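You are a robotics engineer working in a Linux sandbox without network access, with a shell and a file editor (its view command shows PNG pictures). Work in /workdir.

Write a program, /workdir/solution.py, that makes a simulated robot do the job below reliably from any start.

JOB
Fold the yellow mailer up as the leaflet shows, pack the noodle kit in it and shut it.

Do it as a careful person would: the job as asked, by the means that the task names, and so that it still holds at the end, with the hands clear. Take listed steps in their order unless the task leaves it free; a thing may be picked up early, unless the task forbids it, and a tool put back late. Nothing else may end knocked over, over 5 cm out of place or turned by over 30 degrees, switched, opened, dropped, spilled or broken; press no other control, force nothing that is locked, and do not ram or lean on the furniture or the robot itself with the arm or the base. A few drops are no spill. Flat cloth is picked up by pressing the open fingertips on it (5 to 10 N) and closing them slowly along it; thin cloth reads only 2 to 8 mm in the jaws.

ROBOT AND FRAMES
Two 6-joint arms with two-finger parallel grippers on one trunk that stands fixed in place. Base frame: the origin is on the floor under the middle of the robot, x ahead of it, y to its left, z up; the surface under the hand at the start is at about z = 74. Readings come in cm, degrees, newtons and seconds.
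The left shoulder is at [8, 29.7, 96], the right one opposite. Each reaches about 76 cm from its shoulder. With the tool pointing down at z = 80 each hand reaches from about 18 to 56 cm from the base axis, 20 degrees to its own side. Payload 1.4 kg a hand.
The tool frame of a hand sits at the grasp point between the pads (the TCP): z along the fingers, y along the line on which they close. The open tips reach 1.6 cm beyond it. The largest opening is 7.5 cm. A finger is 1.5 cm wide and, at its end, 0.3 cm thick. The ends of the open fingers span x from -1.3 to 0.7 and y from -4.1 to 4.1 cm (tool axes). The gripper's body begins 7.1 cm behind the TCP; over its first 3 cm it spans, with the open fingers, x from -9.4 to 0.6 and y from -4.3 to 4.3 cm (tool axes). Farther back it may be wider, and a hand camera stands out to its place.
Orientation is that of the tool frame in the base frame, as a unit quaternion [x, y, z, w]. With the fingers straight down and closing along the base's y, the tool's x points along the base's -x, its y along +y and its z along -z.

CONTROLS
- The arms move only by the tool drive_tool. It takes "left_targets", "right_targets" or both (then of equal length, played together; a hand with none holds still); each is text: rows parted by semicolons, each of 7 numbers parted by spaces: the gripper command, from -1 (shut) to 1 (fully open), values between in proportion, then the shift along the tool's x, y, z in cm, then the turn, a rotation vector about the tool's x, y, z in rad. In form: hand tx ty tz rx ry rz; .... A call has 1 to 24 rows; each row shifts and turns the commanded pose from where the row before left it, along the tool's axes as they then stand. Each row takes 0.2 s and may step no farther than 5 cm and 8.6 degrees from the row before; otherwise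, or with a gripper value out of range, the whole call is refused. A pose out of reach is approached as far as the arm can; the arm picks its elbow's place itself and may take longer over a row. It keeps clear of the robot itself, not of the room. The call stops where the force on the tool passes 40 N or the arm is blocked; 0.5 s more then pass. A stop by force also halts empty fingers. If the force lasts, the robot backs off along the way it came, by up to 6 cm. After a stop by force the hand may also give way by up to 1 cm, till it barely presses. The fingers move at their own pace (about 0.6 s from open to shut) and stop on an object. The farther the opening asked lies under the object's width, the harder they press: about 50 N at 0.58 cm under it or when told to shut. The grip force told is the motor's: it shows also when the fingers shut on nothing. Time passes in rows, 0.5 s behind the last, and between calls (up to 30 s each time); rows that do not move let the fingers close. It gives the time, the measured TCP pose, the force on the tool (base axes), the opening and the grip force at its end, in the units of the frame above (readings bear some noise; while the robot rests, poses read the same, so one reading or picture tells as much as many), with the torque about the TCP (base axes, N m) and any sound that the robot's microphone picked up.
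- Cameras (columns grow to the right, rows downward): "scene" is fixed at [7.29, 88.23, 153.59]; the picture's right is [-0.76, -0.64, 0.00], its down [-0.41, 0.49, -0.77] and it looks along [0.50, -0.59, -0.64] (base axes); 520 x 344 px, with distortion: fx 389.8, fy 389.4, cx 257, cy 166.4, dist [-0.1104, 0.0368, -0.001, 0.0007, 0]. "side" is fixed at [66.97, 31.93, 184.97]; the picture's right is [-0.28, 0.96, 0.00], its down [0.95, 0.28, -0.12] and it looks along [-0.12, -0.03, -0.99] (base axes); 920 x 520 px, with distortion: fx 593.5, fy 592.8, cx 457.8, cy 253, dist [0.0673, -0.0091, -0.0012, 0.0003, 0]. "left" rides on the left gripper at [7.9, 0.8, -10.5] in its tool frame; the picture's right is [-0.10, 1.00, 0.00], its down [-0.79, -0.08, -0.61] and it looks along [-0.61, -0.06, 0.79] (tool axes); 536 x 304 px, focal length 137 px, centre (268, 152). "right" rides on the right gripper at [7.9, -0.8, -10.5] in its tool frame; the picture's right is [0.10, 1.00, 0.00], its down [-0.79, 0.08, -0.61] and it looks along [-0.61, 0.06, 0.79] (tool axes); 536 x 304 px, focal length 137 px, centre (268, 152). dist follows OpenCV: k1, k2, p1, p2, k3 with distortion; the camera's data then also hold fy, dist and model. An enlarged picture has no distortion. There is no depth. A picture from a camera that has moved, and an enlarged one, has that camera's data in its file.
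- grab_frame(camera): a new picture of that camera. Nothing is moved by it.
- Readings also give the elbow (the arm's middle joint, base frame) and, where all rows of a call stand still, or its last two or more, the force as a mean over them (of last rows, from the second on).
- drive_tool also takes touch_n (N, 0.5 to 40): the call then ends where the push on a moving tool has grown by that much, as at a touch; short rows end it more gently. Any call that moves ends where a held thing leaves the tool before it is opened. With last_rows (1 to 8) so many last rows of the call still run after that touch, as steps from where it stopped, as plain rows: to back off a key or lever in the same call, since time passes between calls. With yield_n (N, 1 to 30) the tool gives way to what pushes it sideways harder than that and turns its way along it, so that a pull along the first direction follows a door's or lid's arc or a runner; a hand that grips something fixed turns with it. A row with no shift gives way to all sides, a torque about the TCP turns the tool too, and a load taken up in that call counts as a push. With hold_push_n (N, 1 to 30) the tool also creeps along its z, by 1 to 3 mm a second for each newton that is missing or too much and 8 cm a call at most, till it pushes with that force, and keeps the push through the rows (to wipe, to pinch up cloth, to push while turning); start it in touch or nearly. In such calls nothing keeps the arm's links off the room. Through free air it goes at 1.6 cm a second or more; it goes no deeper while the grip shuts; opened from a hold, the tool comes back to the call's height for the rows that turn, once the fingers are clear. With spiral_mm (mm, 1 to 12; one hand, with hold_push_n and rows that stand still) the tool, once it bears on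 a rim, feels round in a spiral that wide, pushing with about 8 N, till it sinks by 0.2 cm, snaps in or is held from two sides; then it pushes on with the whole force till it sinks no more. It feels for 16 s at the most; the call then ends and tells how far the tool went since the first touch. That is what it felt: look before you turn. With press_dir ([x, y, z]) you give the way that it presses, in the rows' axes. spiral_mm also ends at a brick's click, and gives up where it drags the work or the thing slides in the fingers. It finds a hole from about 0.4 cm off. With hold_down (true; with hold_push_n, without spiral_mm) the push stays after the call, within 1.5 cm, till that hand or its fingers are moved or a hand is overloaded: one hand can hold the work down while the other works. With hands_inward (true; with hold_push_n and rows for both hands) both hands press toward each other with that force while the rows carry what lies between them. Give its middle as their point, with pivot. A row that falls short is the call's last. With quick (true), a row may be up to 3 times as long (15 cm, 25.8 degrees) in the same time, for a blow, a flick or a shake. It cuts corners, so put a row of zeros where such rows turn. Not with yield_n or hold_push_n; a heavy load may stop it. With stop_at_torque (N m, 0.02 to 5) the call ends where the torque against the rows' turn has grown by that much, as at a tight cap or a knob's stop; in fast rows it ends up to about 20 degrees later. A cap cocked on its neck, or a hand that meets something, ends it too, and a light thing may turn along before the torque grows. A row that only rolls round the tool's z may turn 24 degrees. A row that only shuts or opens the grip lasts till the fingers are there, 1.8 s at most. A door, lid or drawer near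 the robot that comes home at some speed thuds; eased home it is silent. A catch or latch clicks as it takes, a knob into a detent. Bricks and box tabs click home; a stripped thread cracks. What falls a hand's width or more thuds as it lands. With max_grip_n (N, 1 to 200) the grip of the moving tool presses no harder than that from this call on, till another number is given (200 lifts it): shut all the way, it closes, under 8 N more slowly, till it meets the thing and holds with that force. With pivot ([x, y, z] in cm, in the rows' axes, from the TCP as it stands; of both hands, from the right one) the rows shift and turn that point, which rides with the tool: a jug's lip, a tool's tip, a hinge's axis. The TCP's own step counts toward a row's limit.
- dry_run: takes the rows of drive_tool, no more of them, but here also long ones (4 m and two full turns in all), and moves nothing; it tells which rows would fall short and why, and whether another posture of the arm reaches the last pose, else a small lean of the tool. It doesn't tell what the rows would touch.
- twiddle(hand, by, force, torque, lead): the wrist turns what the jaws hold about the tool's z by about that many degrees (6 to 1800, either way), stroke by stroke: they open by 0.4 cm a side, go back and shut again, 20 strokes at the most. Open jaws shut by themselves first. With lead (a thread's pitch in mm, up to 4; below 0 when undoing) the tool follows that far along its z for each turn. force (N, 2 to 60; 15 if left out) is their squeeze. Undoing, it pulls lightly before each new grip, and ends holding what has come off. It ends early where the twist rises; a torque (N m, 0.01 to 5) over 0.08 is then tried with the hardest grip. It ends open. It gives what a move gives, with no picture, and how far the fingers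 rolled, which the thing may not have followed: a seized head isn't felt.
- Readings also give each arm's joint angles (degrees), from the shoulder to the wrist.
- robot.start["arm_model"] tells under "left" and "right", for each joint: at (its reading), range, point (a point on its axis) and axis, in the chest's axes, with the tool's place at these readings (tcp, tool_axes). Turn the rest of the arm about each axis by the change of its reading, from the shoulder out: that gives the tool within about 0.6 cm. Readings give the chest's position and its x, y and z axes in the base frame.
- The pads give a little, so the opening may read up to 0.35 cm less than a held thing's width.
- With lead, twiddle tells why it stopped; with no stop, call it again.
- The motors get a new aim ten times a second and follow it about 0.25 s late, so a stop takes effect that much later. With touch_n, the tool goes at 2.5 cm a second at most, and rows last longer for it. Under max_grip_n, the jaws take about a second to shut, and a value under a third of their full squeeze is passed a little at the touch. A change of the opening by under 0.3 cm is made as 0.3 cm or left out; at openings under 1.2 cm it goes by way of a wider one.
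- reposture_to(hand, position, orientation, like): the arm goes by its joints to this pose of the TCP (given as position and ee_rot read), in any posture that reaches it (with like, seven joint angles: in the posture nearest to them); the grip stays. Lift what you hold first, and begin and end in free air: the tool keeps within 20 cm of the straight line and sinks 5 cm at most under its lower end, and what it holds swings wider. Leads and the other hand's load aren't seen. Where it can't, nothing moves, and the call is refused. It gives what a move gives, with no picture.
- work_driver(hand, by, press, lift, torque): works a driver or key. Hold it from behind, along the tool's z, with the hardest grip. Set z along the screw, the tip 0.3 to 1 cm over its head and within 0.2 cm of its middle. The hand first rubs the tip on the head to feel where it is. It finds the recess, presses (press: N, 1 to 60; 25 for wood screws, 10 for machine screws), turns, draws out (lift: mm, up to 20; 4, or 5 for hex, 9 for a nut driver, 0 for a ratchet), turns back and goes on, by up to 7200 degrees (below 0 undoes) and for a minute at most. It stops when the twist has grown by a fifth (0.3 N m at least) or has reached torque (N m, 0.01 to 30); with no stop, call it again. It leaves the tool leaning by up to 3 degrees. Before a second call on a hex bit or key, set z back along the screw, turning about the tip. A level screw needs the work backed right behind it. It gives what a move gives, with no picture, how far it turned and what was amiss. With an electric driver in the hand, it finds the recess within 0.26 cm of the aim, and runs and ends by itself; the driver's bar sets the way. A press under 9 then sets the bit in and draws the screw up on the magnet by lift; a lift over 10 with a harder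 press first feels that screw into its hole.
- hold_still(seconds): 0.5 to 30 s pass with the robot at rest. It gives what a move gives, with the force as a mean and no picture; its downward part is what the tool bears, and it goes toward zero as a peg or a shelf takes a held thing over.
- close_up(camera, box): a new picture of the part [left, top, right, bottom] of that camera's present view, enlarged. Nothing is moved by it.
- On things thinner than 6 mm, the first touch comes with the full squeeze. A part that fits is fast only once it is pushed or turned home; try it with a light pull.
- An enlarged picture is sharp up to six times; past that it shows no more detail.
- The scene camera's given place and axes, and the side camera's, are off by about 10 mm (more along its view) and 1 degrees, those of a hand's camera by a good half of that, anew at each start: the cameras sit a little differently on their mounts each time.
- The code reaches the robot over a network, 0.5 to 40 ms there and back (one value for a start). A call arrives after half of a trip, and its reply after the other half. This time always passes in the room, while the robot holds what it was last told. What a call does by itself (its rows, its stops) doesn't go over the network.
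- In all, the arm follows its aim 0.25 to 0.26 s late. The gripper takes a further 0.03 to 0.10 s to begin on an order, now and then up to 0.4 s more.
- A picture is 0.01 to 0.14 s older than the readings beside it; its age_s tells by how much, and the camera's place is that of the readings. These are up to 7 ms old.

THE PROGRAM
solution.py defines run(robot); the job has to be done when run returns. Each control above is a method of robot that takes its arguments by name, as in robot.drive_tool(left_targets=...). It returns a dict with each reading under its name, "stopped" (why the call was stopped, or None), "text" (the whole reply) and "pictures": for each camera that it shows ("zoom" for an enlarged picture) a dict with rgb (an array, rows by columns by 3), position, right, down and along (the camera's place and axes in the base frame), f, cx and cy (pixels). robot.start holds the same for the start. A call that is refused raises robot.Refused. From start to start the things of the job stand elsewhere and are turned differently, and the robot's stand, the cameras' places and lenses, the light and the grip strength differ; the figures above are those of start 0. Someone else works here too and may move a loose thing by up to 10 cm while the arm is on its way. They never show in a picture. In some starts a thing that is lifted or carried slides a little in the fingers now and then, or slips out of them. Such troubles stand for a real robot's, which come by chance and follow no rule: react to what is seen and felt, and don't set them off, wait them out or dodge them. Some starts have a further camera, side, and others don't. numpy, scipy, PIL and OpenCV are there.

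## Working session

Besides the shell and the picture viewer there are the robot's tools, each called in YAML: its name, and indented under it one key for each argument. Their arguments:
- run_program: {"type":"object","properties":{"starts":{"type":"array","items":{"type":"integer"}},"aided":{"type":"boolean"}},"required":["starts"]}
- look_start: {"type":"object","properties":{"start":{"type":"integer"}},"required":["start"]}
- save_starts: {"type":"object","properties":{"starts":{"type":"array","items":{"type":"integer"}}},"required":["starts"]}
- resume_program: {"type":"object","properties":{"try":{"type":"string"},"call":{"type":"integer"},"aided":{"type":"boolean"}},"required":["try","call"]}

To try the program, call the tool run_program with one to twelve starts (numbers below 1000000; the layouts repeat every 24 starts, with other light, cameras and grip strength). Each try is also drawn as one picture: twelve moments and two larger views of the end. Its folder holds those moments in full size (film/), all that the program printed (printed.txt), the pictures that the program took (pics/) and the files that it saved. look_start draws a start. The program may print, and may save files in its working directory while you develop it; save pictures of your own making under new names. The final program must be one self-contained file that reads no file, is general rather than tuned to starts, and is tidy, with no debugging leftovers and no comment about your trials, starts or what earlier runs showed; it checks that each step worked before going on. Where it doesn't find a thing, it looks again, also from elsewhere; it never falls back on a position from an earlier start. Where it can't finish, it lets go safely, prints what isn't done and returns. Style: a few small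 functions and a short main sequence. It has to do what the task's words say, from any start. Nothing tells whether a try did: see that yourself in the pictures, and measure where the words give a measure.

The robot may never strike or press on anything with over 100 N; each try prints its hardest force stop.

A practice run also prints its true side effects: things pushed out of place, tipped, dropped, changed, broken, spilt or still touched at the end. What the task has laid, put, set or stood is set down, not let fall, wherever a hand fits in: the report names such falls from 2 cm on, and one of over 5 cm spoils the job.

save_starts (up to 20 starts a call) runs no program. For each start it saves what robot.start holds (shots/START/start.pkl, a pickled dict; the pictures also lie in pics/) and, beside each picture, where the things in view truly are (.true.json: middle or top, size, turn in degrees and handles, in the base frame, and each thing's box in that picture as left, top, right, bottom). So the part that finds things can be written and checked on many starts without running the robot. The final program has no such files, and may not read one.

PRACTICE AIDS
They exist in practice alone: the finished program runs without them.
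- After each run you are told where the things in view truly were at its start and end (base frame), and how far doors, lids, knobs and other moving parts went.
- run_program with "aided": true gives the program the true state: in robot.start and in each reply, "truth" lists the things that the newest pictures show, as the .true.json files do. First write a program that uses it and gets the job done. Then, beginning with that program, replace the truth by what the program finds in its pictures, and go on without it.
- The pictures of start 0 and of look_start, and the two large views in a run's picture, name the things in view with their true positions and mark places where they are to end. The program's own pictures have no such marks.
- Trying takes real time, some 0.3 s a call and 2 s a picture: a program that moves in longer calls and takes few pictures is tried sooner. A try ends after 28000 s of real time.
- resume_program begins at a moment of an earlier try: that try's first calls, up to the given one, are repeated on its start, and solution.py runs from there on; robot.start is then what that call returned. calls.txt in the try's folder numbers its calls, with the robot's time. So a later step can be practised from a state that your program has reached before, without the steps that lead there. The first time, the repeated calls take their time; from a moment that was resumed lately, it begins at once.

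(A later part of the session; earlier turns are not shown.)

run_program:
  starts: [1,3,5,7]
  aided: true

```text
start 1: the program ran to its end; ended at 774 s after 431 calls; force stops 0; side effects: none; picture: runs/119_start1/film.png
truly, at the start (base frame, cm): yellow mailer middle [51.2, 14.7, 74.1], turned 30.0 degrees; noodle kit middle [54.0, -11.8, 75.9], turned -44.0 degrees; yellow mailer inside top [51.0, 15.1, 74.2], turned 30.0 degrees; yellow mailer left lid wing middle [31.0, 25.6, 74.1], turned to 0.0 degrees (shut 90.0, open 0.0); yellow mailer left back ear middle [35.0, 16.4, 74.1], turned to 0.0 degrees (shut 90.0, open 0.0); yellow mailer lid middle [41.6, 31.4, 74.1], turned to 0.0 degrees (shut 90.0, open 0.0); yellow mailer back wall middle [46.4, 23.1, 74.1], turned to -0.0 degrees (shut 90.0, open 0.0); yellow mailer tuck flap middle [37.0, 39.5, 74.1], turned to 0.0 degrees (shut 90.0, open 0.0); yellow mailer left outer wall middle [39.4, 7.9, 74.1], turned to -0.0 degrees (shut 90.0, open 0.0); yellow mailer left wall top middle [36.5, 6.2, 74.1], turned to 0.0 degrees (shut 90.0, open 0.0); yellow mailer left inner wall middle [33.7, 4.6, 74.1], turned to -0.0 degrees (shut 90.0, open 0.0); yellow mailer right lid wing middle [52.0, 37.7, 74.1], turned to 0.0 degrees (shut 90.0, open 0.0); yellow mailer right back ear middle [58.0, 29.7, 74.1], turned to 0.0 degrees (shut 90.0, open 0.0); yellow mailer left front ear middle [44.5, -0.2, 74.1], turned to -0.0 degrees (shut 90.0, open 0.0); yellow mailer front wall middle [56.1, 6.4, 74.1], turned to 0.0 degrees (shut 90.0, open 0.0); yellow mailer right outer wall middle [63.1, 21.6, 74.1], turned to 0.0 degrees (shut 90.0, open 0.0)
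truly, at the end (base frame, cm): yellow mailer middle [42.6, 4.9, 74.1], turned 10.0 degrees; noodle kit middle [62.7, -14.1, 75.9], turned -32.0 degrees; yellow mailer lid middle [41.2, 12.5, 86.7], turned to 0.1 degrees (shut 90.0, open 0.0); yellow mailer right lid wing middle [53.1, 14.7, 87.0], turned to 0.1 degrees (shut 90.0, open 0.0); yellow mailer tuck flap middle [41.3, 12.3, 95.9], turned to 22.1 degrees (shut 90.0, open 0.0); yellow mailer back wall middle [41.4, 11.7, 77.2], turned to 84.8 degrees (shut 90.0, open 0.0); yellow mailer right back ear middle [54.3, 14.6, 77.0], turned to -12.2 degrees (shut 90.0, open 0.0); yellow mailer left lid wing middle [29.3, 10.4, 87.0], turned to 0.0 degrees (shut 90.0, open 0.0); yellow mailer left back ear middle [28.2, 9.9, 77.0], turned to -12.2 degrees (shut 90.0, open 0.0); yellow mailer right outer wall middle [56.1, 7.4, 74.1], turned to 0.0 degrees (shut 90.0, open 0.0); yellow mailer front wall middle [43.9, -2.5, 77.0], turned to 72.5 degrees (shut 90.0, open 0.0); yellow mailer right wall top middle [59.3, 7.9, 74.1], turned to -0.1 degrees (shut 90.0, open 0.0); yellow mailer left front ear middle [30.8, -4.8, 76.9], turned to 0.1 degrees (shut 90.0, open 0.0); yellow mailer right inner wall middle [62.6, 8.5, 74.1], turned to -0.0 degrees (shut 90.0, open 0.0); yellow mailer right front ear middle [57.0, -0.1, 76.9], turned to 0.1 degrees (shut 90.0, open 0.0); yellow mailer left outer wall middle [29.1, 2.5, 74.0], turned to -0.9 degrees (shut 90.0, open 0.0)
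truly, parts that move: yellow mailer left lid wing turns from 90 (shut) to 0 (open) degrees: 0 at the start, 0 to 0.1 on the way, 0 at the end; yellow mailer left back ear turns from 90 (shut) to 0 (open) degrees: 0 at the start, -26.7 to 0.1 on the way, -12.2 at the end; yellow mailer lid turns from 90 (shut) to 0 (open) degrees: 0 at the start, -7.3 to 13.8 on the way, 0.1 at the end; yellow mailer back wall turns from 90 (shut) to 0 (open) degrees: -0 at the start, -0.1 to 148.8 on the way, 84.8 at the end; yellow mailer tuck flap turns from 90 (shut) to 0 (open) degrees: 0 at the start, 0 to 62.1 on the way, 22.1 at the end; yellow mailer left outer wall turns from 90 (shut) to 0 (open) degrees: -0 at the start, -0.9 to -0 on the way, -0.9 at the end; yellow mailer left wall top turns from 90 (shut) to 0 (open) degrees: 0 at the start, 0 to 0 on the way, -0 at the end; yellow mailer left inner wall turns from 90 (shut) to 0 (open) degrees: -0 at the start, -0 to -0 on the way, -0 at the end

start 3: the program ran to its end; ended at 1148 s after 644 calls; force stops 2, the hardest at 48 N; side effects: none; picture: runs/119_start3/film.png
truly, at the start (base frame, cm): yellow mailer middle [38.8, 31.9, 74.1], turned -113.0 degrees; noodle kit middle [38.3, 3.0, 75.9], turned -150.0 degrees; yellow mailer inside top [39.2, 31.8, 74.2], turned -113.0 degrees; yellow mailer front wall middle [29.9, 35.6, 74.1], turned to 0.0 degrees (shut 90.0, open 0.0); yellow mailer right front ear middle [24.8, 23.3, 74.1], turned to -0.0 degrees (shut 90.0, open 0.0); yellow mailer right outer wall middle [33.5, 19.3, 74.1], turned to 0.0 degrees (shut 90.0, open 0.0); yellow mailer right wall top middle [32.2, 16.2, 74.1], turned to 0.0 degrees (shut 90.0, open 0.0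); yellow mailer left front ear middle [35.1, 47.9, 74.1], turned to -0.0 degrees (shut 90.0, open 0.0); yellow mailer right inner wall middle [30.9, 13.2, 74.1], turned to 0.0 degrees (shut 90.0, open 0.0); yellow mailer back wall middle [47.7, 28.2, 74.1], turned to -0.0 degrees (shut 90.0, open 0.0); yellow mailer left outer wall middle [44.1, 44.5, 74.1], turned to 0.0 degrees (shut 90.0, open 0.0); yellow mailer right back ear middle [42.4, 15.9, 74.1], turned to 0.0 degrees (shut 90.0, open 0.0); yellow mailer left wall top middle [45.4, 47.6, 74.1], turned to 0.0 degrees (shut 90.0, open 0.0); yellow mailer left back ear middle [52.7, 40.5, 74.1], turned to 0.0 degrees (shut 90.0, open 0.0); yellow mailer left inner wall middle [46.6, 50.6, 74.1], turned to 0.0 degrees (shut 90.0, open 0.0); yellow mailer lid middle [56.6, 24.5, 74.1], turned to 0.0 degrees (shut 90.0, open 0.0)
truly, at the end (base frame, cm): yellow mailer middle [42.4, -1.1, 74.1], turned -92.0 degrees; noodle kit middle [62.7, -24.4, 75.9], turned -176.0 degrees; yellow mailer inside top [42.8, -1.1, 74.2], turned -92.0 degrees; yellow mailer right inner wall middle [41.6, -19.8, 79.5], turned to 0.7 degrees (shut 90.0, open 0.0); yellow mailer right lid wing middle [50.4, -13.6, 86.9], turned to 0.3 degrees (shut 90.0, open 0.0); yellow mailer right wall top middle [41.7, -17.1, 77.6], turned to 0.8 degrees (shut 90.0, open 0.0); yellow mailer left wall top middle [42.9, 12.6, 79.7], turned to 30.3 degrees (shut 90.0, open 0.0); yellow mailer left lid wing middle [49.3, 9.4, 87.2], turned to 63.7 degrees (shut 90.0, open 0.0); yellow mailer left inner wall middle [42.8, 9.8, 81.0], turned to 70.2 degrees (shut 90.0, open 0.0); yellow mailer right outer wall middle [41.8, -14.3, 75.8], turned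 to 33.3 degrees (shut 90.0, open 0.0); yellow mailer left outer wall middle [42.8, 11.1, 76.8], turned to 59.0 degrees (shut 90.0, open 0.0); yellow mailer right back ear middle [46.1, -11.6, 77.5], turned to 91.2 degrees (shut 90.0, open 0.0); yellow mailer right front ear middle [38.1, -11.4, 77.3], turned to 88.8 degrees (shut 90.0, open 0.0); yellow mailer left back ear middle [46.9, 9.0, 77.5], turned to 90.0 degrees (shut 90.0, open 0.0); yellow mailer left front ear middle [38.9, 9.3, 77.3], turned to 91.1 degrees (shut 90.0, open 0.0); yellow mailer lid middle [50.9, -1.5, 86.6], turned to 1.9 degrees (shut 90.0, open 0.0)
truly, parts that move: yellow mailer front wall turns from 90 (shut) to 0 (open) degrees: 0 at the start, 0 to 141.5 on the way, 85.2 at the end; yellow mailer right front ear turns from 90 (shut) to 0 (open) degrees: -0 at the start, -7.4 to 151.7 on the way, 88.8 at the end; yellow mailer right outer wall turns from 90 (shut) to 0 (open) degrees: 0 at the start, 0 to 77.4 on the way, 33.3 at the end; yellow mailer right wall top turns from 90 (shut) to 0 (open) degrees: 0 at the start, -0.1 to 8.8 on the way, 0.8 at the end; yellow mailer left front ear turns from 90 (shut) to 0 (open) degrees: -0 at the start, -7.4 to 151.9 on the way, 91.1 at the end; yellow mailer right inner wall turns from 90 (shut) to 0 (open) degrees: 0 at the start, -0.1 to 8.1 on the way, 0.7 at the end; yellow mailer back wall turns from 90 (shut) to 0 (open) degrees: -0 at the start, -0 to 150.1 on the way, 80.3 at the end; yellow mailer left outer wall turns from 90 (shut) to 0 (open) degrees: 0 at the start, 0 to 91.3 on the way, 59 at the end

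start 5: the program ran to its end; ended at 1195 s after 647 calls; force stops 0; side effects: none; picture: runs/119_start5/film.png
truly, at the start (base frame, cm): yellow mailer middle [47.0, 17.9, 74.1], turned -79.0 degrees; noodle kit middle [55.2, -10.6, 76.0], turned 151.0 degrees; yellow mailer inside top [47.4, 18.0, 74.2], turned -79.0 degrees; yellow mailer left front ear middle [35.0, 29.1, 74.1], turned to -0.0 degrees (shut 90.0, open 0.0); yellow mailer front wall middle [37.5, 16.0, 74.1], turned to 0.0 degrees (shut 90.0, open 0.0); yellow mailer left outer wall middle [44.3, 31.4, 74.1], turned to 0.0 degrees (shut 90.0, open 0.0); yellow mailer left wall top middle [43.6, 34.6, 74.1], turned to 0.0 degrees (shut 90.0, open 0.0); yellow mailer left inner wall middle [43.0, 37.9, 74.1], turned to 0.0 degrees (shut 90.0, open 0.0); yellow mailer right front ear middle [40.3, 3.0, 74.1], turned to -0.0 degrees (shut 90.0, open 0.0); yellow mailer left back ear middle [53.7, 32.9, 74.1], turned to 0.0 degrees (shut 90.0, open 0.0); yellow mailer back wall middle [56.5, 19.9, 74.1], turned to -0.0 degrees (shut 90.0, open 0.0); yellow mailer right outer wall middle [49.7, 4.5, 74.1], turned to 0.0 degrees (shut 90.0, open 0.0); yellow mailer right wall top middle [50.4, 1.3, 74.1], turned to -0.0 degrees (shut 90.0, open 0.0); yellow mailer right back ear middle [59.0, 6.8, 74.1], turned to 0.0 degrees (shut 90.0, open 0.0); yellow mailer right inner wall middle [51.0, -2.0, 74.1], turned to -0.0 degrees (shut 90.0, open 0.0); yellow mailer left lid wing middle [63.7, 33.7, 74.1], turned to 0.0 degrees (shut 90.0, open 0.0)
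truly, at the end (base frame, cm): yellow mailer middle [38.7, -1.1, 74.1], turned -92.0 degrees; noodle kit middle [39.5, 0.0, 76.1], turned -103.0 degrees; yellow mailer inside top [39.1, -1.1, 74.2], turned -92.0 degrees; yellow mailer right lid wing middle [38.8, -10.9, 83.9], turned to 89.2 degrees (shut 90.0, open 0.0); yellow mailer right wall top middle [38.4, -11.6, 80.3], turned to 79.7 degrees (shut 90.0, open 0.0); yellow mailer left lid wing middle [39.4, 8.6, 83.9], turned to 89.4 degrees (shut 90.0, open 0.0); yellow mailer left wall top middle [39.0, 9.3, 80.3], turned to 88.7 degrees (shut 90.0, open 0.0); yellow mailer right outer wall middle [38.4, -11.8, 77.2], turned to 88.7 degrees (shut 90.0, open 0.0); yellow mailer right inner wall middle [38.4, -10.1, 77.6], turned to 78.3 degrees (shut 90.0, open 0.0); yellow mailer left outer wall middle [39.1, 9.5, 77.2], turned to 89.6 degrees (shut 90.0, open 0.0); yellow mailer left inner wall middle [39.0, 9.0, 77.3], turned to 91.3 degrees (shut 90.0, open 0.0); yellow mailer right front ear middle [34.7, -11.4, 77.1], turned to 89.5 degrees (shut 90.0, open 0.0); yellow mailer left front ear middle [35.3, 9.4, 77.1], turned to 89.6 degrees (shut 90.0, open 0.0); yellow mailer lid middle [41.0, -1.2, 85.3], turned to 38.7 degrees (shut 90.0, open 0.0); yellow mailer tuck flap middle [34.5, -1.0, 88.7], turned to 82.4 degrees (shut 90.0, open 0.0); yellow mailer back wall middle [45.3, -1.3, 77.2], turned to 91.2 degrees (shut 90.0, open 0.0)
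truly, parts that move: yellow mailer left front ear turns from 90 (shut) to 0 (open) degrees: -0 at the start, -17.7 to 152 on the way, 89.6 at the end; yellow mailer front wall turns from 90 (shut) to 0 (open) degrees: 0 at the start, 0 to 145.7 on the way, 88.6 at the end; yellow mailer left outer wall turns from 90 (shut) to 0 (open) degrees: 0 at the start, 0 to 90.4 on the way, 89.6 at the end; yellow mailer left wall top turns from 90 (shut) to 0 (open) degrees: 0 at the start, -0.2 to 103.8 on the way, 88.7 at the end; yellow mailer left inner wall turns from 90 (shut) to 0 (open) degrees: 0 at the start, -0.1 to 105.5 on the way, 91.3 at the end; yellow mailer right front ear turns from 90 (shut) to 0 (open) degrees: -0 at the start, -17.7 to 152.5 on the way, 89.5 at the end; yellow mailer left back ear turns from 90 (shut) to 0 (open) degrees: 0 at the start, -16.6 to 151.8 on the way, 89.6 at the end; yellow mailer back wall turns from 90 (shut) to 0 (open) degrees: -0 at the start, -0 to 145.5 on the way, 91.2 at the end

start 7: the program ran to its end; ended at 666 s after 397 calls; force stops 0; side effects: none; picture: runs/119_start7/film.png
truly, at the start (base frame, cm): yellow mailer middle [45.9, 27.1, 74.1], turned -62.0 degrees; noodle kit middle [55.8, -16.2, 75.9], turned -62.0 degrees; yellow mailer inside top [46.2, 27.2, 74.2], turned -62.0 degrees; yellow mailer left front ear middle [31.1, 34.3, 74.1], turned to -0.0 degrees (shut 90.0, open 0.0); yellow mailer front wall middle [37.3, 22.5, 74.1], turned to 0.0 degrees (shut 90.0, open 0.0); yellow mailer left outer wall middle [39.4, 39.1, 74.1], turned to 0.0 degrees (shut 90.0, open 0.0); yellow mailer left wall top middle [37.8, 42.1, 74.1], turned to 0.0 degrees (shut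 90.0, open 0.0); yellow mailer left inner wall middle [36.2, 45.0, 74.1], turned to 0.0 degrees (shut 90.0, open 0.0); yellow mailer right front ear middle [43.7, 10.8, 74.1], turned to -0.0 degrees (shut 90.0, open 0.0); yellow mailer left back ear middle [48.0, 43.3, 74.1], turned to 0.0 degrees (shut 90.0, open 0.0); yellow mailer back wall middle [54.4, 31.7, 74.1], turned to -0.0 degrees (shut 90.0, open 0.0); yellow mailer right outer wall middle [52.3, 15.0, 74.1], turned to 0.0 degrees (shut 90.0, open 0.0); yellow mailer right wall top middle [53.9, 12.1, 74.1], turned to 0.0 degrees (shut 90.0, open 0.0); yellow mailer right inner wall middle [55.5, 9.2, 74.1], turned to 0.0 degrees (shut 90.0, open 0.0); yellow mailer right back ear middle [60.6, 19.9, 74.1], turned to 0.0 degrees (shut 90.0, open 0.0); yellow mailer left lid wing middle [57.3, 47.0, 74.1], turned to 0.0 degrees (shut 90.0, open 0.0)
truly, at the end (base frame, cm): yellow mailer middle [41.0, 3.5, 74.1], turned -8.0 degrees; noodle kit middle [62.7, -24.9, 75.9], turned 5.0 degrees; yellow mailer inside top [41.1, 3.9, 74.2], turned -8.0 degrees; yellow mailer tuck flap middle [44.9, 31.5, 75.2], turned to 23.3 degrees (shut 90.0, open 0.0); yellow mailer lid middle [43.7, 22.6, 74.1], turned to -0.0 degrees (shut 90.0, open 0.0); yellow mailer left lid wing middle [31.7, 24.5, 74.1], turned to 0.2 degrees (shut 90.0, open 0.0); yellow mailer right lid wing middle [55.7, 21.2, 74.1], turned to 0.5 degrees (shut 90.0, open 0.0); yellow mailer back wall middle [42.4, 13.1, 74.1], turned to 0.0 degrees (shut 90.0, open 0.0); yellow mailer left back ear middle [29.2, 14.8, 74.1], turned to 0.1 degrees (shut 90.0, open 0.0); yellow mailer right back ear middle [55.5, 11.1, 74.1], turned to 0.5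 degrees (shut 90.0, open 0.0); yellow mailer right front ear middle [52.9, -7.6, 75.3], turned to 0.3 degrees (shut 90.0, open 0.0); yellow mailer front wall middle [39.7, -5.8, 75.3], turned to 24.0 degrees (shut 90.0, open 0.0); yellow mailer left outer wall middle [27.5, 5.4, 74.1], turned to 0.0 degrees (shut 90.0, open 0.0); yellow mailer right outer wall middle [54.6, 1.6, 74.1], turned to 0.0 degrees (shut 90.0, open 0.0); yellow mailer left front ear middle [26.6, -3.9, 75.3], turned to 0.1 degrees (shut 90.0, open 0.0); yellow mailer left wall top middle [24.2, 5.8, 74.1], turned to -0.4 degrees (shut 90.0, open 0.0)
truly, parts that move: yellow mailer left front ear turns from 90 (shut) to 0 (open) degrees: -0 at the start, -0 to 0.4 on the way, 0.1 at the end; yellow mailer front wall turns from 90 (shut) to 0 (open) degrees: 0 at the start, 0 to 53.5 on the way, 24 at the end; yellow mailer left outer wall turns from 90 (shut) to 0 (open) degrees: 0 at the start, 0 to 0.3 on the way, 0 at the end; yellow mailer left wall top turns from 90 (shut) to 0 (open) degrees: 0 at the start, -0.4 to 0 on the way, -0.4 at the end; yellow mailer left inner wall turns from 90 (shut) to 0 (open) degrees: 0 at the start, -0.3 to 0 on the way, -0.3 at the end; yellow mailer right front ear turns from 90 (shut) to 0 (open) degrees: -0 at the start, -0 to 0.5 on the way, 0.3 at the end; yellow mailer left back ear turns from 90 (shut) to 0 (open) degrees: 0 at the start, 0 to 0.2 on the way, 0.1 at the end; yellow mailer back wall turns from 90 (shut) to 0 (open) degrees: -0 at the start, -0 to -0 on the way, 0 at the end
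```

```bash
cd /workdir; for s in 1 7; do echo "## $s"; grep -v "^touch\|^drag\|dragged" runs/119_start$s/log.txt | cut -c1-180 | tail -42; done
```

```text
## 1
  !#320  right hand out of reach, approached as far as the arm can: row 1 (row 1: the arm would meet the other arm; short by 2.4 cm and 3.0 degrees)
  !#322  right hand out of reach, approached as far as the arm can: row 1 (row 1: the arm would meet the other arm; short by 2.6 cm and 3.0 degrees)
  !#324  right hand out of reach, approached as far as the arm can: row 1 (row 1: the arm would meet the other arm; short by 2.6 cm and 3.0 degrees)
  !#326  right hand out of reach, approached as far as the arm can: row 1 (row 1: the arm would meet the other arm; short by 2.7 cm and 3.0 degrees)
  !#328  right hand out of reach, approached as far as the arm can: row 1 (row 1: the arm would meet the other arm; short by 2.9 cm and 3.0 degrees)
#331 over 160 tip 117: fr=122  | r(3.2 -5.0 3.4) lag(-0.0 0.0 -0.0) F(-0 -0 1)
#337 LOOK 0.87 (42.0 3.9 11) err(-0.1 -0.1 -0.5) fr=120/72 LFea=30/0 RFea=-15/0 tu=18/22
#346 under: M(42.3 4.3 11 0) fr=72  | r(3.6 -11.8 1.8) lag(-0.6 0.1 -0.6) F(-1 -4 6)
#350 swept: fr=115  | r(3.1 -5.4 3.7) lag(-0.0 0.2 0.2) F(-1 -2 0)
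  !#351  right hand out of reach, approached as far as the arm can: row 2 (row 2: the arm would meet the other arm; short by 0.8 cm and 5.0 degrees)
  !#353  right hand out of reach, approached as far as the arm can: row 1 (row 1: the arm would meet the other arm; short by 1.4 cm and 3.0 degrees)
  !#355  right hand out of reach, approached as far as the arm can: row 1 (row 1: the arm would meet the other arm; short by 1.8 cm and 3.0 degrees)
  !#357  right hand out of reach, approached as far as the arm can: row 1 (row 1: the arm would meet the other arm; short by 1.8 cm and 3.0 degrees)
  !#359  right hand out of reach, approached as far as the arm can: row 1 (row 1: the arm would meet the other arm; short by 2.1 cm and 2.0 degrees)
  !#361  right hand out of reach, approached as far as the arm can: row 1 (row 1: the arm would meet the other arm; short by 2.2 cm and 2.0 degrees)
  !#363  right hand out of reach, approached as far as the arm can: row 1 (row 1: the arm would meet the other arm; short by 2.3 cm and 2.0 degrees)
  !#365  right hand out of reach, approached as far as the arm can: row 1 (row 1: the arm would meet the other arm; short by 2.4 cm and 2.0 degrees)
  !#367  right hand out of reach, approached as far as the arm can: row 1 (row 1: the arm would meet the other arm; short by 2.6 cm and 2.0 degrees)
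  !#369  right hand out of reach, approached as far as the arm can: row 1 (row 1: the arm would meet the other arm; short by 2.6 cm and 2.0 degrees)
  !#371  right hand out of reach, approached as far as the arm can: row 1 (row 1: the arm would meet the other arm; short by 2.9 cm and 2.0 degrees)
  !#373  right hand out of reach, approached as far as the arm can: row 1 (row 1: the arm would meet the other arm; short by 1.4 cm and 1.0 degrees)
  !#375  right hand out of reach, approached as far as the arm can: row 1 (row 1: the arm would meet the other arm; short by 1.4 cm and 1.0 degrees)
#378 over 160 tip 113: M(42.4 4.4 10 0) fr=113  | r(3.2 -5.5 3.5) lag(-0.0 0.1 -0.0) F(-0 -2 -0)
#384 LOOK 0.91 (42.1 4.5 10) err(-0.2 -0.0 0.2) fr=120/72 LFea=30/0 RFea=-15/0
#393 under: M(42.5 4.8 10 0) fr=72  | r(3.1 -11.6 1.0) lag(0.1 0.0 0.2) F(1 0 -1)
#397 swept: fr=114  | r(3.2 -5.3 3.7) lag(-0.1 0.3 0.2) F(-1 -2 -0)
  !#398  right hand out of reach, approached as far as the arm can: row 2 (row 2: the arm would meet the other arm; short by 0.8 cm and 4.0 degrees)
  !#400  right hand out of reach, approached as far as the arm can: row 1 (row 1: the arm would meet the other arm; short by 1.5 cm and 3.0 degrees)
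  !#402  right hand out of reach, approached as far as the arm can: row 1 (row 1: the arm would meet the other arm; short by 1.8 cm and 3.0 degrees)
  !#404  right hand out of reach, approached as far as the arm can: row 1 (row 1: the arm would meet the other arm; short by 2.0 cm and 3.0 degrees)
  !#406  right hand out of reach, approached as far as the arm can: row 1 (row 1: the arm would meet the other arm; short by 1.9 cm and 2.0 degrees)
  !#408  right hand out of reach, approached as far as the arm can: row 1 (row 1: the arm would meet the other arm; short by 2.1 cm and 2.0 degrees)
  !#410  right hand out of reach, approached as far as the arm can: row 1 (row 1: the arm would meet the other arm; short by 2.3 cm and 2.0 degrees)
  !#412  right hand out of reach, approached as far as the arm can: row 1 (row 1: the arm would meet the other arm; short by 2.5 cm and 2.0 degrees)
  !#414  right hand out of reach, approached as far as the arm can: row 1 (row 1: the arm would meet the other arm; short by 2.6 cm and 2.0 degrees)
  !#416  right hand out of reach, approached as far as the arm can: row 1 (row 1: the arm would meet the other arm; short by 2.8 cm and 2.0 degrees)
  !#418  right hand out of reach, approached as far as the arm can: row 1 (row 1: the arm would meet the other arm; short by 2.9 cm and 2.0 degrees)
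  !#420  right hand out of reach, approached as far as the arm can: row 1 (row 1: the arm would meet the other arm; short by 1.3 cm and 1.0 degrees)
  !#422  right hand out of reach, approached as far as the arm can: row 1 (row 1: the arm would meet the other arm; short by 1.2 cm and 1.0 degrees)
#425 over 160 tip 114: fr=116  | r(3.2 -5.3 3.4) lag(-0.0 0.1 -0.0) F(0 -2 2)
#431 LOOK 0.91 (42.4 4.9 10) err(-0.2 -0.0 -0.1) fr=120/72 LFea=30/0 RFea=-15/0
TROUBLE front
## 7
#125 LOOK 0.26 (33.6 7.9 306) err(-7.5 6.9 -38.6)
#125 LOOK 0.29 (49.5 11.1 114) err(8.4 10.1 128.9)
#129 LOOK 0.88 (41.1 1.1 345) err(-0.0 0.1 -0.2)
#145 LOOK 0.90 (41.1 1.1 357) err(-0.1 0.1 0.0)
== place @145 t=272
#163 pried 65 1 3.6 table -0.13: M(41.2 1.5 -4 0)  | r(3.7 -7.5 5.2) lag(-0.1 0.1 0.1) F(-0 -0 -0)
#174 pried 50 2 4.0 table -0.08:  | r(3.6 -7.7 5.1) lag(-0.1 0.2 0.2) F(0 0 -1)
#185 pried 65 3 4.2 table -0.12: M(41.1 1.9 -4 0)  | r(3.8 -7.9 5.1) lag(-0.1 0.2 0.2) F(1 -0 -2)
#192 LOOK 0.89 (41.0 1.8 355) err(-0.1 0.1 -0.5)
#209 pried 30 3 3.8 table -0.01: M(41.0 2.1 -5 0)  | r(3.8 -7.4 5.3) lag(-0.2 0.1 0.1) F(1 -0 -0)
#220 pried 65 1 3.6 table -0.11:  | r(3.8 -7.6 5.2) lag(-0.3 0.1 0.0) F(-0 -1 -0)
#231 pried 50 2 4.0 table -0.05: M(41.0 2.4 -6 0)  | r(3.9 -7.6 5.3) lag(-0.2 0.1 0.0) F(-1 -0 -0)
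#237 LOOK 0.89 (40.8 2.4 354) err(-0.2 0.1 0.2)
#255 pried 65 3 4.2 table -0.07: M(41.0 3.0 -7 0)  | r(3.8 -7.6 5.3) lag(-0.3 0.1 0.0) F(0 -0 -1)
#266 pried 30 3 3.8 table -0.00:  | r(3.9 -7.6 5.5) lag(-0.3 0.0 -0.1) F(-0 -1 0)
#278 pried 65 1 3.6 table -0.11:  | r(4.0 -7.7 5.4) lag(-0.4 0.1 -0.1) F(1 0 -1)
  !#281  right hand out of reach, approached as far as the arm can: row 6 (row 6: joint 4 at its end (1 is at the shoulder); short by 0.6 cm and 0.0 degrees)
#287 LOOK 0.84 (41.0 3.0 353) err(0.1 0.0 -0.3)
  !#288  left hand out of reach, approached as far as the arm can: row 8 (row 8: the arm can't take that pose from this posture; short by 2.0 cm and 1.0 degrees)
  !#296  right hand out of reach, approached as far as the arm can: row 8 (row 8: joint 6 at its end (1 is at the shoulder); short by 1.2 cm and 5.0 degrees)
#306 pried 50 2 4.0 table -0.10: M(40.9 3.4 -8 0) fr=54  | r(3.3 -10.6 4.8) lag(0.4 3.3 0.5) F(1 -7 6)
#312 LOOK 0.88 (40.8 3.5 352) err(-0.0 0.2 -0.1) fr=23/24
== raise front @312 t=519
#329 pried 65 3 4.2 table 0.03: M(40.9 3.2 -9 0) tu=53  | l(0.1 29.4 4.6) lag(-0.7 -3.4 0.2) F(0 10 8)
#336 LOOK 0.93 (40.7 3.2 351) err(-0.2 0.0 0.4) tu=22/23
== raise tuck @336 t=559
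  !slack #344 left 7/8 -7 [29. 87. 34. 95. 57. 49.] [46. 37. 75.]
  trouble in back a place on the table is out of reach
#349 LOOK 0.91 (40.9 3.4 352) err(-0.1 0.1 -0.2) tu=18/23
  !slack #356 left 7/8 -7 [30. 87. 35. 95. 57. 49.] [46. 37. 75.]
  trouble in back a place on the table is out of reach
#361 LOOK 0.92 (40.9 3.5 352) err(-0.1 0.1 -0.1)
  !slack #368 left 7/8 -7 [30. 87. 35. 95. 57. 49.] [46. 37. 75.]
  trouble in back a place on the table is out of reach
#373 LOOK 0.92 (40.9 3.5 352) err(-0.1 0.1 0.0)
  !slack #380 left 7/8 -6 [30. 86. 36. 94. 57. 49.] [46. 37. 75.]
  trouble in back a place on the table is out of reach
#385 LOOK 0.90 (41.0 3.5 352) err(-0.0 0.1 0.1)
  !slack #392 left 7/8 -6 [30. 86. 36. 94. 57. 49.] [46. 37. 75.]
  trouble in back a place on the table is out of reach
#397 LOOK 0.90 (41.0 3.6 352) err(-0.0 0.1 0.3)
TROUBLE back
```

```bash
cd /workdir && grep -h pried runs/119*/log.txt | awk '{ok=($0 ~ /(fr|tu)=[3-9][0-9]/); print $3,$4,$5,ok}' | sort | uniq -c; for s in 1; do echo "## $s"; grep -v "^touch\|^drag\|dragged\|out of reach" runs/119_start$s/log.txt | cut -c1-160 | head -24; done; for s in 3 5; do echo "## $s"; sed -n '/== right up/,$p' runs/119_start$s/log.txt | grep -v "^touch" | cut -c1-170 | head -75; done
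```

```text
      3 30 3 3.8 0
      3 30 3 3.8 1
      5 50 2 4.0 0
      2 50 2 4.0 1
      7 65 1 3.6 0
      4 65 3 4.2 0
      3 65 3 4.2 1
## 1
  !slack #13 left 6/8 0 [-44.  67.  22.  79. -13. -36.] [45. -5. 87.]
  !slack #15 left 0/8 0 [-44.  67.  22.  79. -13. -36.] [45. -5. 87.]
calibrated 0.93 [-0.2 -0.2  0.4 -1.1 -1.8  1.6 -0.1  0.2  0.2  0.1 -0.4 -1.2] [-0.4  0.3  0.4  2.9 -0.8 -1.3  0.1 -0.2 -0.1 -0.1 -0.1  0.3]
== calibrated @56 t=108
#67 KIT [ 54.13 -11.91 316.09] score 3706/5627 err [ 0.13 -0.11] 0 75.90 0
#70 kit gripped: M(51.2 14.7 30 0)  | r(-10.7 -24.3 1.2) lag(-0.0 -0.2 0.1) F(1 -1 0) w5.60
== aside @71 t=156
#75 LOOK 1.01 (50.8 14.7 30) err(-0.4 -0.0 -0.1)
#91 LOOK 0.24 (44.6 4.7 52) err(2.8 3.0 23.1)
#91 LOOK 0.90 (41.6 1.6 29) err(-0.2 -0.1 0.2)
#108 LOOK 0.91 (41.2 0.8 6) err(-0.3 0.0 -0.4)
== place @108 t=213
#124 pried 65 1 3.6 table -0.19: M(41.4 1.1 5 0)  | r(3.5 -7.4 4.9) lag(-0.2 0.1 0.2) F(-0 0 0)
#134 pried 50 2 4.0 table -0.15: fr=59  | r(3.5 -10.2 4.9) lag(-0.2 2.9 0.3) F(1 -8 8)
#140 LOOK 0.89 (41.1 1.2 5) err(-0.3 0.1 -0.3) fr=25/27
== raise front @140 t=263
#156 pried 65 3 4.2 table 0.14: M(41.5 0.7 5 0) fr=27 tu=3  | l(-0.2 26.5 4.7) lag(-0.1 -0.2 0.2) F(0 -0 -2)
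#165 pried 30 3 3.8 table 0.24: tu=62  | l(-0.0 28.9 4.8) lag(-0.2 -2.5 0.2) F(-1 7 9)
#172 LOOK 0.91 (41.2 0.9 5) err(-0.3 0.1 -0.5) tu=29/28
== raise tuck @172 t=318
#183 under: M(41.5 1.1 5 0) tu=28  | l(-0.2 29.3 0.9) lag(0.1 0.1 0.3) F(0 0 0)
#194 swept: ba=129  | l(0.1 4.1 3.8) lag(-0.3 0.2 -0.0) F(-0 1 1)
#202 over 146 tip 143: LBea=-27 RBea=-27 ba=149 li=-7 tu=20  | l(0.0 3.1 2.6) lag(-0.2 -0.0 -0.2) F(-2 4 7)
#208 LOOK 0.88 (41.3 0.8 5) err(-0.1 -0.1 -0.0) ba=87/88 LBea=-20/-12 RBea=-15/-12 tu=16/22
## 3
== right up @494 t=906
#501 LOOK 0.92 (41.4 0.5 -90) err(-0.4 0.4 -1.1) fr=89/89
#504 stood: M(41.8 0.1 -89 0) Lwi=7 Rsi=34 ba=91 fr=89  | l(-20.2 6.0 11.8) lag(-0.1 0.1 0.2) F(0 0 -1) w7.48
#509 swept: Lsi=61  | l(-15.4 -2.3 7.8) lag(-0.2 0.3 0.2) F(-1 1 -1)
  !#516 stopped in row 3 (left hand): the force on the tool passed its limit at 48 N (the readings are from after the stop); the commanded pose is now the measured one
  trouble in left side a hand met something: stopped in row 3 (left hand): the force on the tool passed its limit at 48 N (the readings are from after the stop); the comm
#523 LOOK 0.83 (41.8 -1.3 -92) err(-0.5 -0.0 -0.3) ba=74/75? fr=91/85? Lli=91/46 Lri=-29/23 Lsi=68/55 Lwi=0/52 tu=22/20?
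#530 LOOK 1.04 (41.8 0.1 -91) err(-0.3 0.6 -0.2) fr=89/90 Lwi=0/51
#533 stood: M(41.6 -0.3 -88 0) LFea=91 Lli=49 Lri=25 Lsi=45 Lwi=34 ba=77  | l(-20.1 7.1 11.2) lag(0.1 0.2 0.8) F(0 -1 -1) w7.48
#537 swept: Lli=45 Lri=22 Lsi=52 Lwi=37  | l(-13.9 -1.5 3.5) lag(0.3 0.4 0.8) F(-1 1 -1)
#545 shut -4: M(42.0 -0.9 -91 0) Lli=124 Lri=55 Lsi=90 Lwi=42 ba=81  | l(-10.8 -2.1 2.0) lag(-0.6 -0.1 -0.2) F(0 -3 23) w0.65
#550 down 0.3: Lli=117 Lri=63 Lwi=40 ba=84  | l(-10.6 -2.1 1.6) lag(-0.2 -0.0 0.1) F(-1 -1 12) w0.68
#552 down 0.6:  | l(-10.6 -2.1 1.2) lag(-0.2 -0.1 0.2) F(0 -1 12) w0.68
#554 down 0.9:  | l(-10.7 -2.0 0.9) lag(-0.1 -0.1 0.2) F(-1 -1 12) w0.68
#556 down 1.2:  | l(-10.7 -2.0 0.5) lag(-0.1 -0.1 0.3) F(1 -1 11) w0.71
#558 down 1.5:  | l(-10.6 -2.0 0.4) lag(-0.2 -0.1 0.1) F(-0 -1 15) w0.71
#565 LOOK 0.91 (41.6 -0.8 -91) err(-0.4 0.0 -0.1) ba=83/83? fr=89/85? Lli=96/69 Lri=96/36 Lwi=0/42 li=2/4
#572 LOOK 1.02 (41.8 0.3 -91) err(-0.3 0.6 -1.0) fr=88/89 Lwi=0/42
#575 stood: M(42.1 -0.3 -90 0) Lli=77 Lri=39 Lsi=51 Lwi=56 ba=90 li=7  | l(-20.6 5.9 11.1) lag(0.1 0.2 0.9) F(0 -0 -0) w7.48
  !#577 stopped in row 4 (left hand): the force on the tool passed its limit at 40 N (the readings are from after the stop); the commanded pose is now the measured one
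  trouble in left side a hand met something: stopped in row 4 (left hand): the force on the tool passed its limit at 40 N (the readings are from after the stop); the comm
#584 LOOK 0.83 (41.9 -0.2 -90) err(-0.2 0.1 0.1) ba=94/90? fr=87/85? Lli=96/77 Lri=100/39 Lsi=78/51 Lwi=0/55 li=3/7?
#591 LOOK 1.02 (41.7 0.6 -91) err(-0.4 0.8 -1.0) fr=90/90 Lwi=0/55
#594 stood:  | l(-20.6 6.0 11.8) lag(0.0 -0.0 0.2) F(0 0 -1) w7.45
#598 swept: Lsi=57  | l(-13.9 -2.3 4.3) lag(0.1 0.2 0.0) F(-1 0 -1)
#604 shut -4: M(42.3 -2.4 -94 0) Lli=69 Lri=36 Lsi=84 Lwi=107 ba=86  | l(-13.5 -3.3 2.0) lag(0.3 -0.0 -0.2) F(-2 -1 2)
#606 shut -1: Lsi=82 Lwi=99  | l(-13.6 -3.5 1.8) lag(0.4 0.1 0.0) F(1 1 -1)
#608 shut 2: Lsi=80 Lwi=93  | l(-13.6 -3.5 1.7) lag(0.4 0.2 0.1) F(-1 1 -0)
#610 shut 5: Lsi=78 Lwi=86  | l(-13.5 -3.6 1.6) lag(0.3 0.2 0.2) F(-0 0 -1)
#612 shut 8: Lsi=75 Lwi=81  | l(-13.5 -3.5 1.6) lag(0.3 0.1 0.1) F(-0 0 -1)
  trouble in left side an inner wall would not roll over
#619 LOOK 0.99 (42.0 -2.2 -95) err(-0.3 0.1 -0.5) ba=82/83? fr=89/85? Lli=96/69 Lri=95/36 Lsi=64/57 Lwi=0/54
#626 LOOK 0.98 (42.0 0.1 -92) err(-0.3 0.6 -0.6) fr=89/89 Lwi=0/54
#629 stood: M(42.2 -0.5 -91 0) Lli=77 Lri=39 Lsi=53 Lwi=58 ba=91  | l(-20.5 5.9 11.8) lag(-0.0 0.0 0.2) F(0 -1 -1) w7.48
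#633 swept: Lli=75 Lsi=60  | l(-13.6 -2.2 4.3) lag(-0.0 0.1 -0.0) F(-2 1 -1)
  trouble in left side a hand got caught
#644 LOOK 0.94 (41.9 -1.0 -93) err(-0.5 0.1 -0.7) fr=90/85? Lli=96/70 Lri=96/30 Lsi=88/59 Lwi=0/64 li=3/2
TROUBLE left side
## 5
== right up @401 t=761
#408 LOOK 0.93 (42.2 -0.1 -90) err(0.0 -0.0 -0.0)
#411 stood: M(42.2 0.0 -90 0) Lwi=7 Rsi=33 ba=87  | l(-20.1 6.1 11.7) lag(0.2 -0.1 0.3) F(-0 -1 -1) w7.48
#416 swept: Lsi=61  | l(-15.2 -2.0 7.9) lag(0.1 0.0 0.0) F(-1 1 -1)
#426 shut -4: LFea=92 Lli=61 Lri=102 Lsi=90 fr=89  | l(-9.7 -1.7 2.3) lag(-0.7 -0.3 -0.5) F(-4 -1 11) w1.81
#428 shut -1: Lli=86 Lri=83  | l(-10.0 -1.6 2.3) lag(-0.4 -0.4 -0.5) F(-3 -2 14) w1.33
#430 shut 2: LFea=90 Lli=106 Lri=75  | l(-10.4 -1.6 2.3) lag(-0.0 -0.4 -0.5) F(-0 -2 12) w0.60
#435 down 0.3: Lli=100 Lri=80  | l(-10.4 -1.7 2.3) lag(0.0 -0.1 -0.3) F(0 -0 6) w0.64
  !#436  heard: click, click
#437 down 0.6: Lli=92 Lri=89  | l(-10.4 -1.7 2.2) lag(0.0 -0.1 -0.4) F(-1 -2 10) w0.66
#444 LOOK 0.99 (42.0 -0.1 -90) err(-0.3 0.0 0.1) ba=88/87? Lli=95/92 Lri=84/89 Lsi=85/90 Lwi=0/7 tu=17/18?
== left side @444 t=821
#451 LOOK 0.93 (41.6 0.0 -90) err(-0.4 0.2 1.3) Lwi=0/7
#454 stood: M(41.9 -0.2 -91 1) Rwi=8 ba=91 fr=91 li=2  | r(19.7 6.3 11.4) lag(-0.1 -0.1 0.6) F(0 -1 -1) w7.50
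#459 swept: Rsi=60  | r(15.1 -1.9 7.5) lag(-0.1 -0.1 0.5) F(-0 0 -1)
  trouble in right side a hand got caught
#468 LOOK 0.99 (41.6 7.1 -91) err(-0.1 -0.0 0.2) ba=94/90 Lsi=83/90 Lwi=0/7 li=-5/-0 Rli=84/-0 Rri=-31/1 Rsi=61/39 Rwi=0/7 tu=13/18
#475 LOOK 0.94 (41.7 0.5 -90) err(-0.3 0.5 0.6) Lwi=0/7 Rwi=0/7
#478 stood: M(42.0 -0.1 -91 2) Rsi=36  | r(19.5 6.0 11.6) lag(-0.1 -0.2 0.4) F(2 -1 -0) w7.50
#483 swept: Rsi=62  | r(14.9 -2.1 7.5) lag(-0.2 -0.1 0.5) F(-0 1 -2)
  trouble in right side a hand got caught
#496 LOOK 0.44 (43.9 9.9 -110) err(2.6 0.2 -21.5) Lwi=0/7 Rli=96/-8 Rri=96/19 Rsi=75/49 Rwi=0/68
#496 LOOK 0.90 (41.1 9.7 271) err(-0.2 -0.0 0.0) Lsi=84/90 Lwi=0/7 li=-5/-0 Rli=50/-8 Rri=-30/19 Rsi=71/49 Rwi=0/68 tu=13/18
#503 LOOK 0.84 (41.9 0.3 -90) err(-0.4 0.3 1.1) Lwi=0/7 Rwi=0/68
#506 stood: M(41.5 -0.5 -95 1) Rli=-7 Rri=19 Rsi=49 Rwi=68 ba=88  | r(18.6 8.3 11.5) lag(-0.1 -0.1 0.5) F(-1 0 -0) w7.50
#511 swept: M(41.5 -0.4 -94 1) Rsi=60  | r(14.7 -0.4 7.6) lag(-0.2 -0.1 0.4) F(1 0 -0)
#521 shut -4: M(42.3 1.6 -88 0) RBea=90 Rli=59 Rri=104 Rsi=90 Rwi=143 li=-1  | r(10.0 -2.2 2.2) lag(1.5 -0.6 -0.4) F(1 -3 17) w1.74
#523 shut -1: Rli=76 Rri=92 Rwi=134 li=-3  | r(10.3 -2.1 2.2) lag(1.3 -0.6 -0.4) F(-1 -2 19) w1.41
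#525 shut 2: Rli=93 Rri=80 Rwi=128  | r(10.4 -2.1 2.2) lag(1.1 -0.6 -0.4) F(-1 -4 17) w1.06
#527 shut 5: Rli=99 Rri=76 Rwi=124  | r(10.5 -2.1 2.2) lag(1.1 -0.6 -0.5) F(-4 -1 17) w0.97
#529 shut 8: Rwi=119  | r(10.5 -2.1 2.2) lag(1.0 -0.7 -0.5) F(-7 0 16) w1.06
  trouble in right side an inner wall would not roll over
#536 LOOK 0.93 (41.4 1.8 -79) err(-0.3 0.0 0.6) Lsi=83/90 Lwi=0/7 Rli=95/100 Rri=84/75 Rsi=91/90 Rwi=0/82
== right side @536 t=970
#540 KIT [ 62.47 -24.64 183.65] score 4042/5310 err [0.17 0.16] 0 75.90 0
#543 kit gripped: M(41.7 1.8 -80 0) Rwi=82 li=-1 tu=18  | r(29.9 16.0 1.3) lag(-0.2 -0.1 0.0) F(0 1 0) w5.60
#546 kit over: M(41.9 6.4 -67 0)  | r(2.5 -0.8 4.2) lag(1.4 -1.9 -1.4) F(-0 -1 15) w5.87
kit [42.1, 3.5, 79.4] -82.00 23 seen local [ 2.75 -0.95  0.  ] -15.00
#549 kit in: M(40.1 4.5 -66 0) fr=86  | r(3.0 -0.5 11.8) lag(-0.1 0.1 0.8) F(0 1 -0) w7.48
kit [40.8, 2.4, 79.3] -82.00 22 seen local [ 2.2  -0.21  0.  ] -16.00
#555 LOOK 0.88 (39.9 4.7 -65) err(-0.2 0.2 0.9) fr=87/86 Lsi=84/90 Lwi=0/7 Rwi=0/82
== pack @555 t=1008
  !slack #555 right 7/8 -20 [  15.   69.   14.  108.  -47. -104.] [52. -7. 93.]
  !slack #556 right 0/3 -12 [  17.   74.   14.  100.  -47. -101.] [51. -5. 88.]
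#558 wings pinched: M(39.8 4.2 -65 0) Lwi=-1 li=3  | l(-13.6 6.8 13.9) lag(-0.1 -0.1 0.0) F(-0 1 -0) w0.14 | r(13.4 8.6 13.4) lag(-0.5 -2.0 0.4) F(-1 -2 -1)
#561 wings in: M(42.5 4.0 -55 0) Lwi=88  | l(-10.0 3.2 13.9) lag(-0.4 -0.3 -0.3) F(0 -1 2) w0.14 | r(7.5 -0.1 13.4) lag(-0.2 -0.1 0.2) F(-0 -1 0)
#566 LOOK 1.05 (42.3 4.1 -53) err(-0.2 0.0 0.4) Lsi=85/90 Lwi=45/45 Rwi=74/82
== wings @566 t=1035
#572 LOOK 1.05 (42.0 0.2 -90) err(-0.3 0.3 0.3)
#576 pressed: M(42.6 0.1 -88 0) Lwi=45 Rli=59 Rri=60 Rsi=82 Rwi=150 ba=90 fr=88 li=-0 tu=8  | r(7.0 5.7 13.3) lag(-0.4 -0.8 0.1) F(4 1 2) w1.99
#583 LOOK 1.05 (42.3 0.3 -88) err(-0.3 0.2 -0.4) Lsi=85/90 Rli=99/59 Rri=76/60 Rsi=87/82 Rwi=66/84 tu=20/22
== right wing @583 t=1079
#590 LOOK 0.85 (42.5 -0.6 -90) err(-0.1 -0.1 0.5) Rli=59/81 Rri=60/78 Rsi=88/89
#594 pressed: M(42.9 -0.7 -91 0) Lwi=151 Rli=80 Rri=78 Rsi=89 Rwi=83 tu=18  | l(-7.0 5.6 13.4) lag(0.3 -0.5 -0.0) F(-3 -0 -1) w1.93
#601 LOOK 1.13 (42.7 -0.6 -91) err(-0.2 0.1 -0.0) Lsi=85/90 Lwi=91/90
== left wing @601 t=1123
#604 tuck pinched: Lwi=90 tu=13  | r(1.1 6.4 20.5) lag(-0.3 -0.3 0.4) F(1 -1 -0) w0.14
#607 tuck over: M(42.7 -0.7 -91 5) ba=87 li=-8 tu=106  | r(1.1 10.3 18.5) lag(-0.2 -0.3 -1.4) F(-1 -1 5) w0.14
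#613 LOOK 1.13 (42.4 -0.4 -91) err(-0.1 0.1 -0.1) Lsi=86/90 tu=66/63
== tuck @613 t=1160
  !slack #613 right 7/8 -8 [ 31.  60.  14.  93. -21. -56.] [48. -1. 97.]
  !slack #614 right 0/1 -8 [ 31.  60.  14.  93. -21. -56.] [48. -1. 97.]
#616 (8.5, 22.7, 0, 6): M(42.5 -0.5 -91 0) ba=90 li=1 tu=63  | r(0.7 5.6 22.4) lag(0.1 -0.2 0.3) F(1 -3 -2) w6.10
#618 (7.8, 20.2, 0, 5.5): tu=90  | r(0.9 5.0 19.6) lag(-0.0 -0.1 0.6) F(-2 2 2) w5.63
#620 (6, 17.9, 0, 5.1): li=9 tu=108  | r(0.8 3.3 17.5) lag(0.0 0.1 0.4) F(-1 1 2) w5.04
#622 (4, 16.2, 0, 4.1): li=13 tu=125  | r(0.9 2.3 15.9) lag(0.0 -0.5 0.3) F(-2 2 4) w3.89
#624 (3.3, 14.5, 0, 3.5): li=18 tu=140  | r(0.8 2.1 14.3) lag(0.0 -0.6 0.2) F(0 1 3) w3.50
#626 (1.4, 13.5, 12, 3.5): Rwi=86 li=32  | r(0.9 0.4 13.0) lag(-0.0 -0.8 0.1) F(-1 2 2) w3.50
#628 (-0.3, 11.9, 26, 3.5): Rwi=94 li=48  | r(0.8 -1.2 11.1) lag(0.1 -0.7 0.1) F(-1 1 1) w3.51
#630 (-1.4, 10.3, 36, 3.5): M(42.4 -0.5 -92 0) Rwi=98 li=60  | r(0.8 -2.1 9.3) lag(0.1 -0.8 -0.0) F(-2 2 2) w3.51
#632 (-2, 8.8, 42, 3.5): Rli=82 li=63 tu=142  | r(0.6 -2.0 8.5) lag(0.3 -1.4 -0.9) F(1 -2 8) w3.53
#634 (-2.1, 8.6, 15, 4.5): Rli=84 Rri=80 tu=129  | r(0.7 -2.4 8.9) lag(0.3 -2.0 -0.8) F(3 -3 10) w4.52
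#636 (-2.3, 8.3, 0, 7.5): Rli=78 Rwi=100 tu=94  | r(0.5 -3.5 8.8) lag(0.4 -2.7 -0.5) F(2 1 9) w7.50
#638 (-3, 7, 0, 7.5): tu=96  | r(0.4 -3.5 8.2) lag(0.5 -3.4 -1.2) F(6 -2 24) w7.50
#640 (-3.5, 6.1, 0, 7.5): tu=102  | r(0.4 -3.5 7.6) lag(0.5 -3.9 -1.5) F(9 -3 26) w7.50
```

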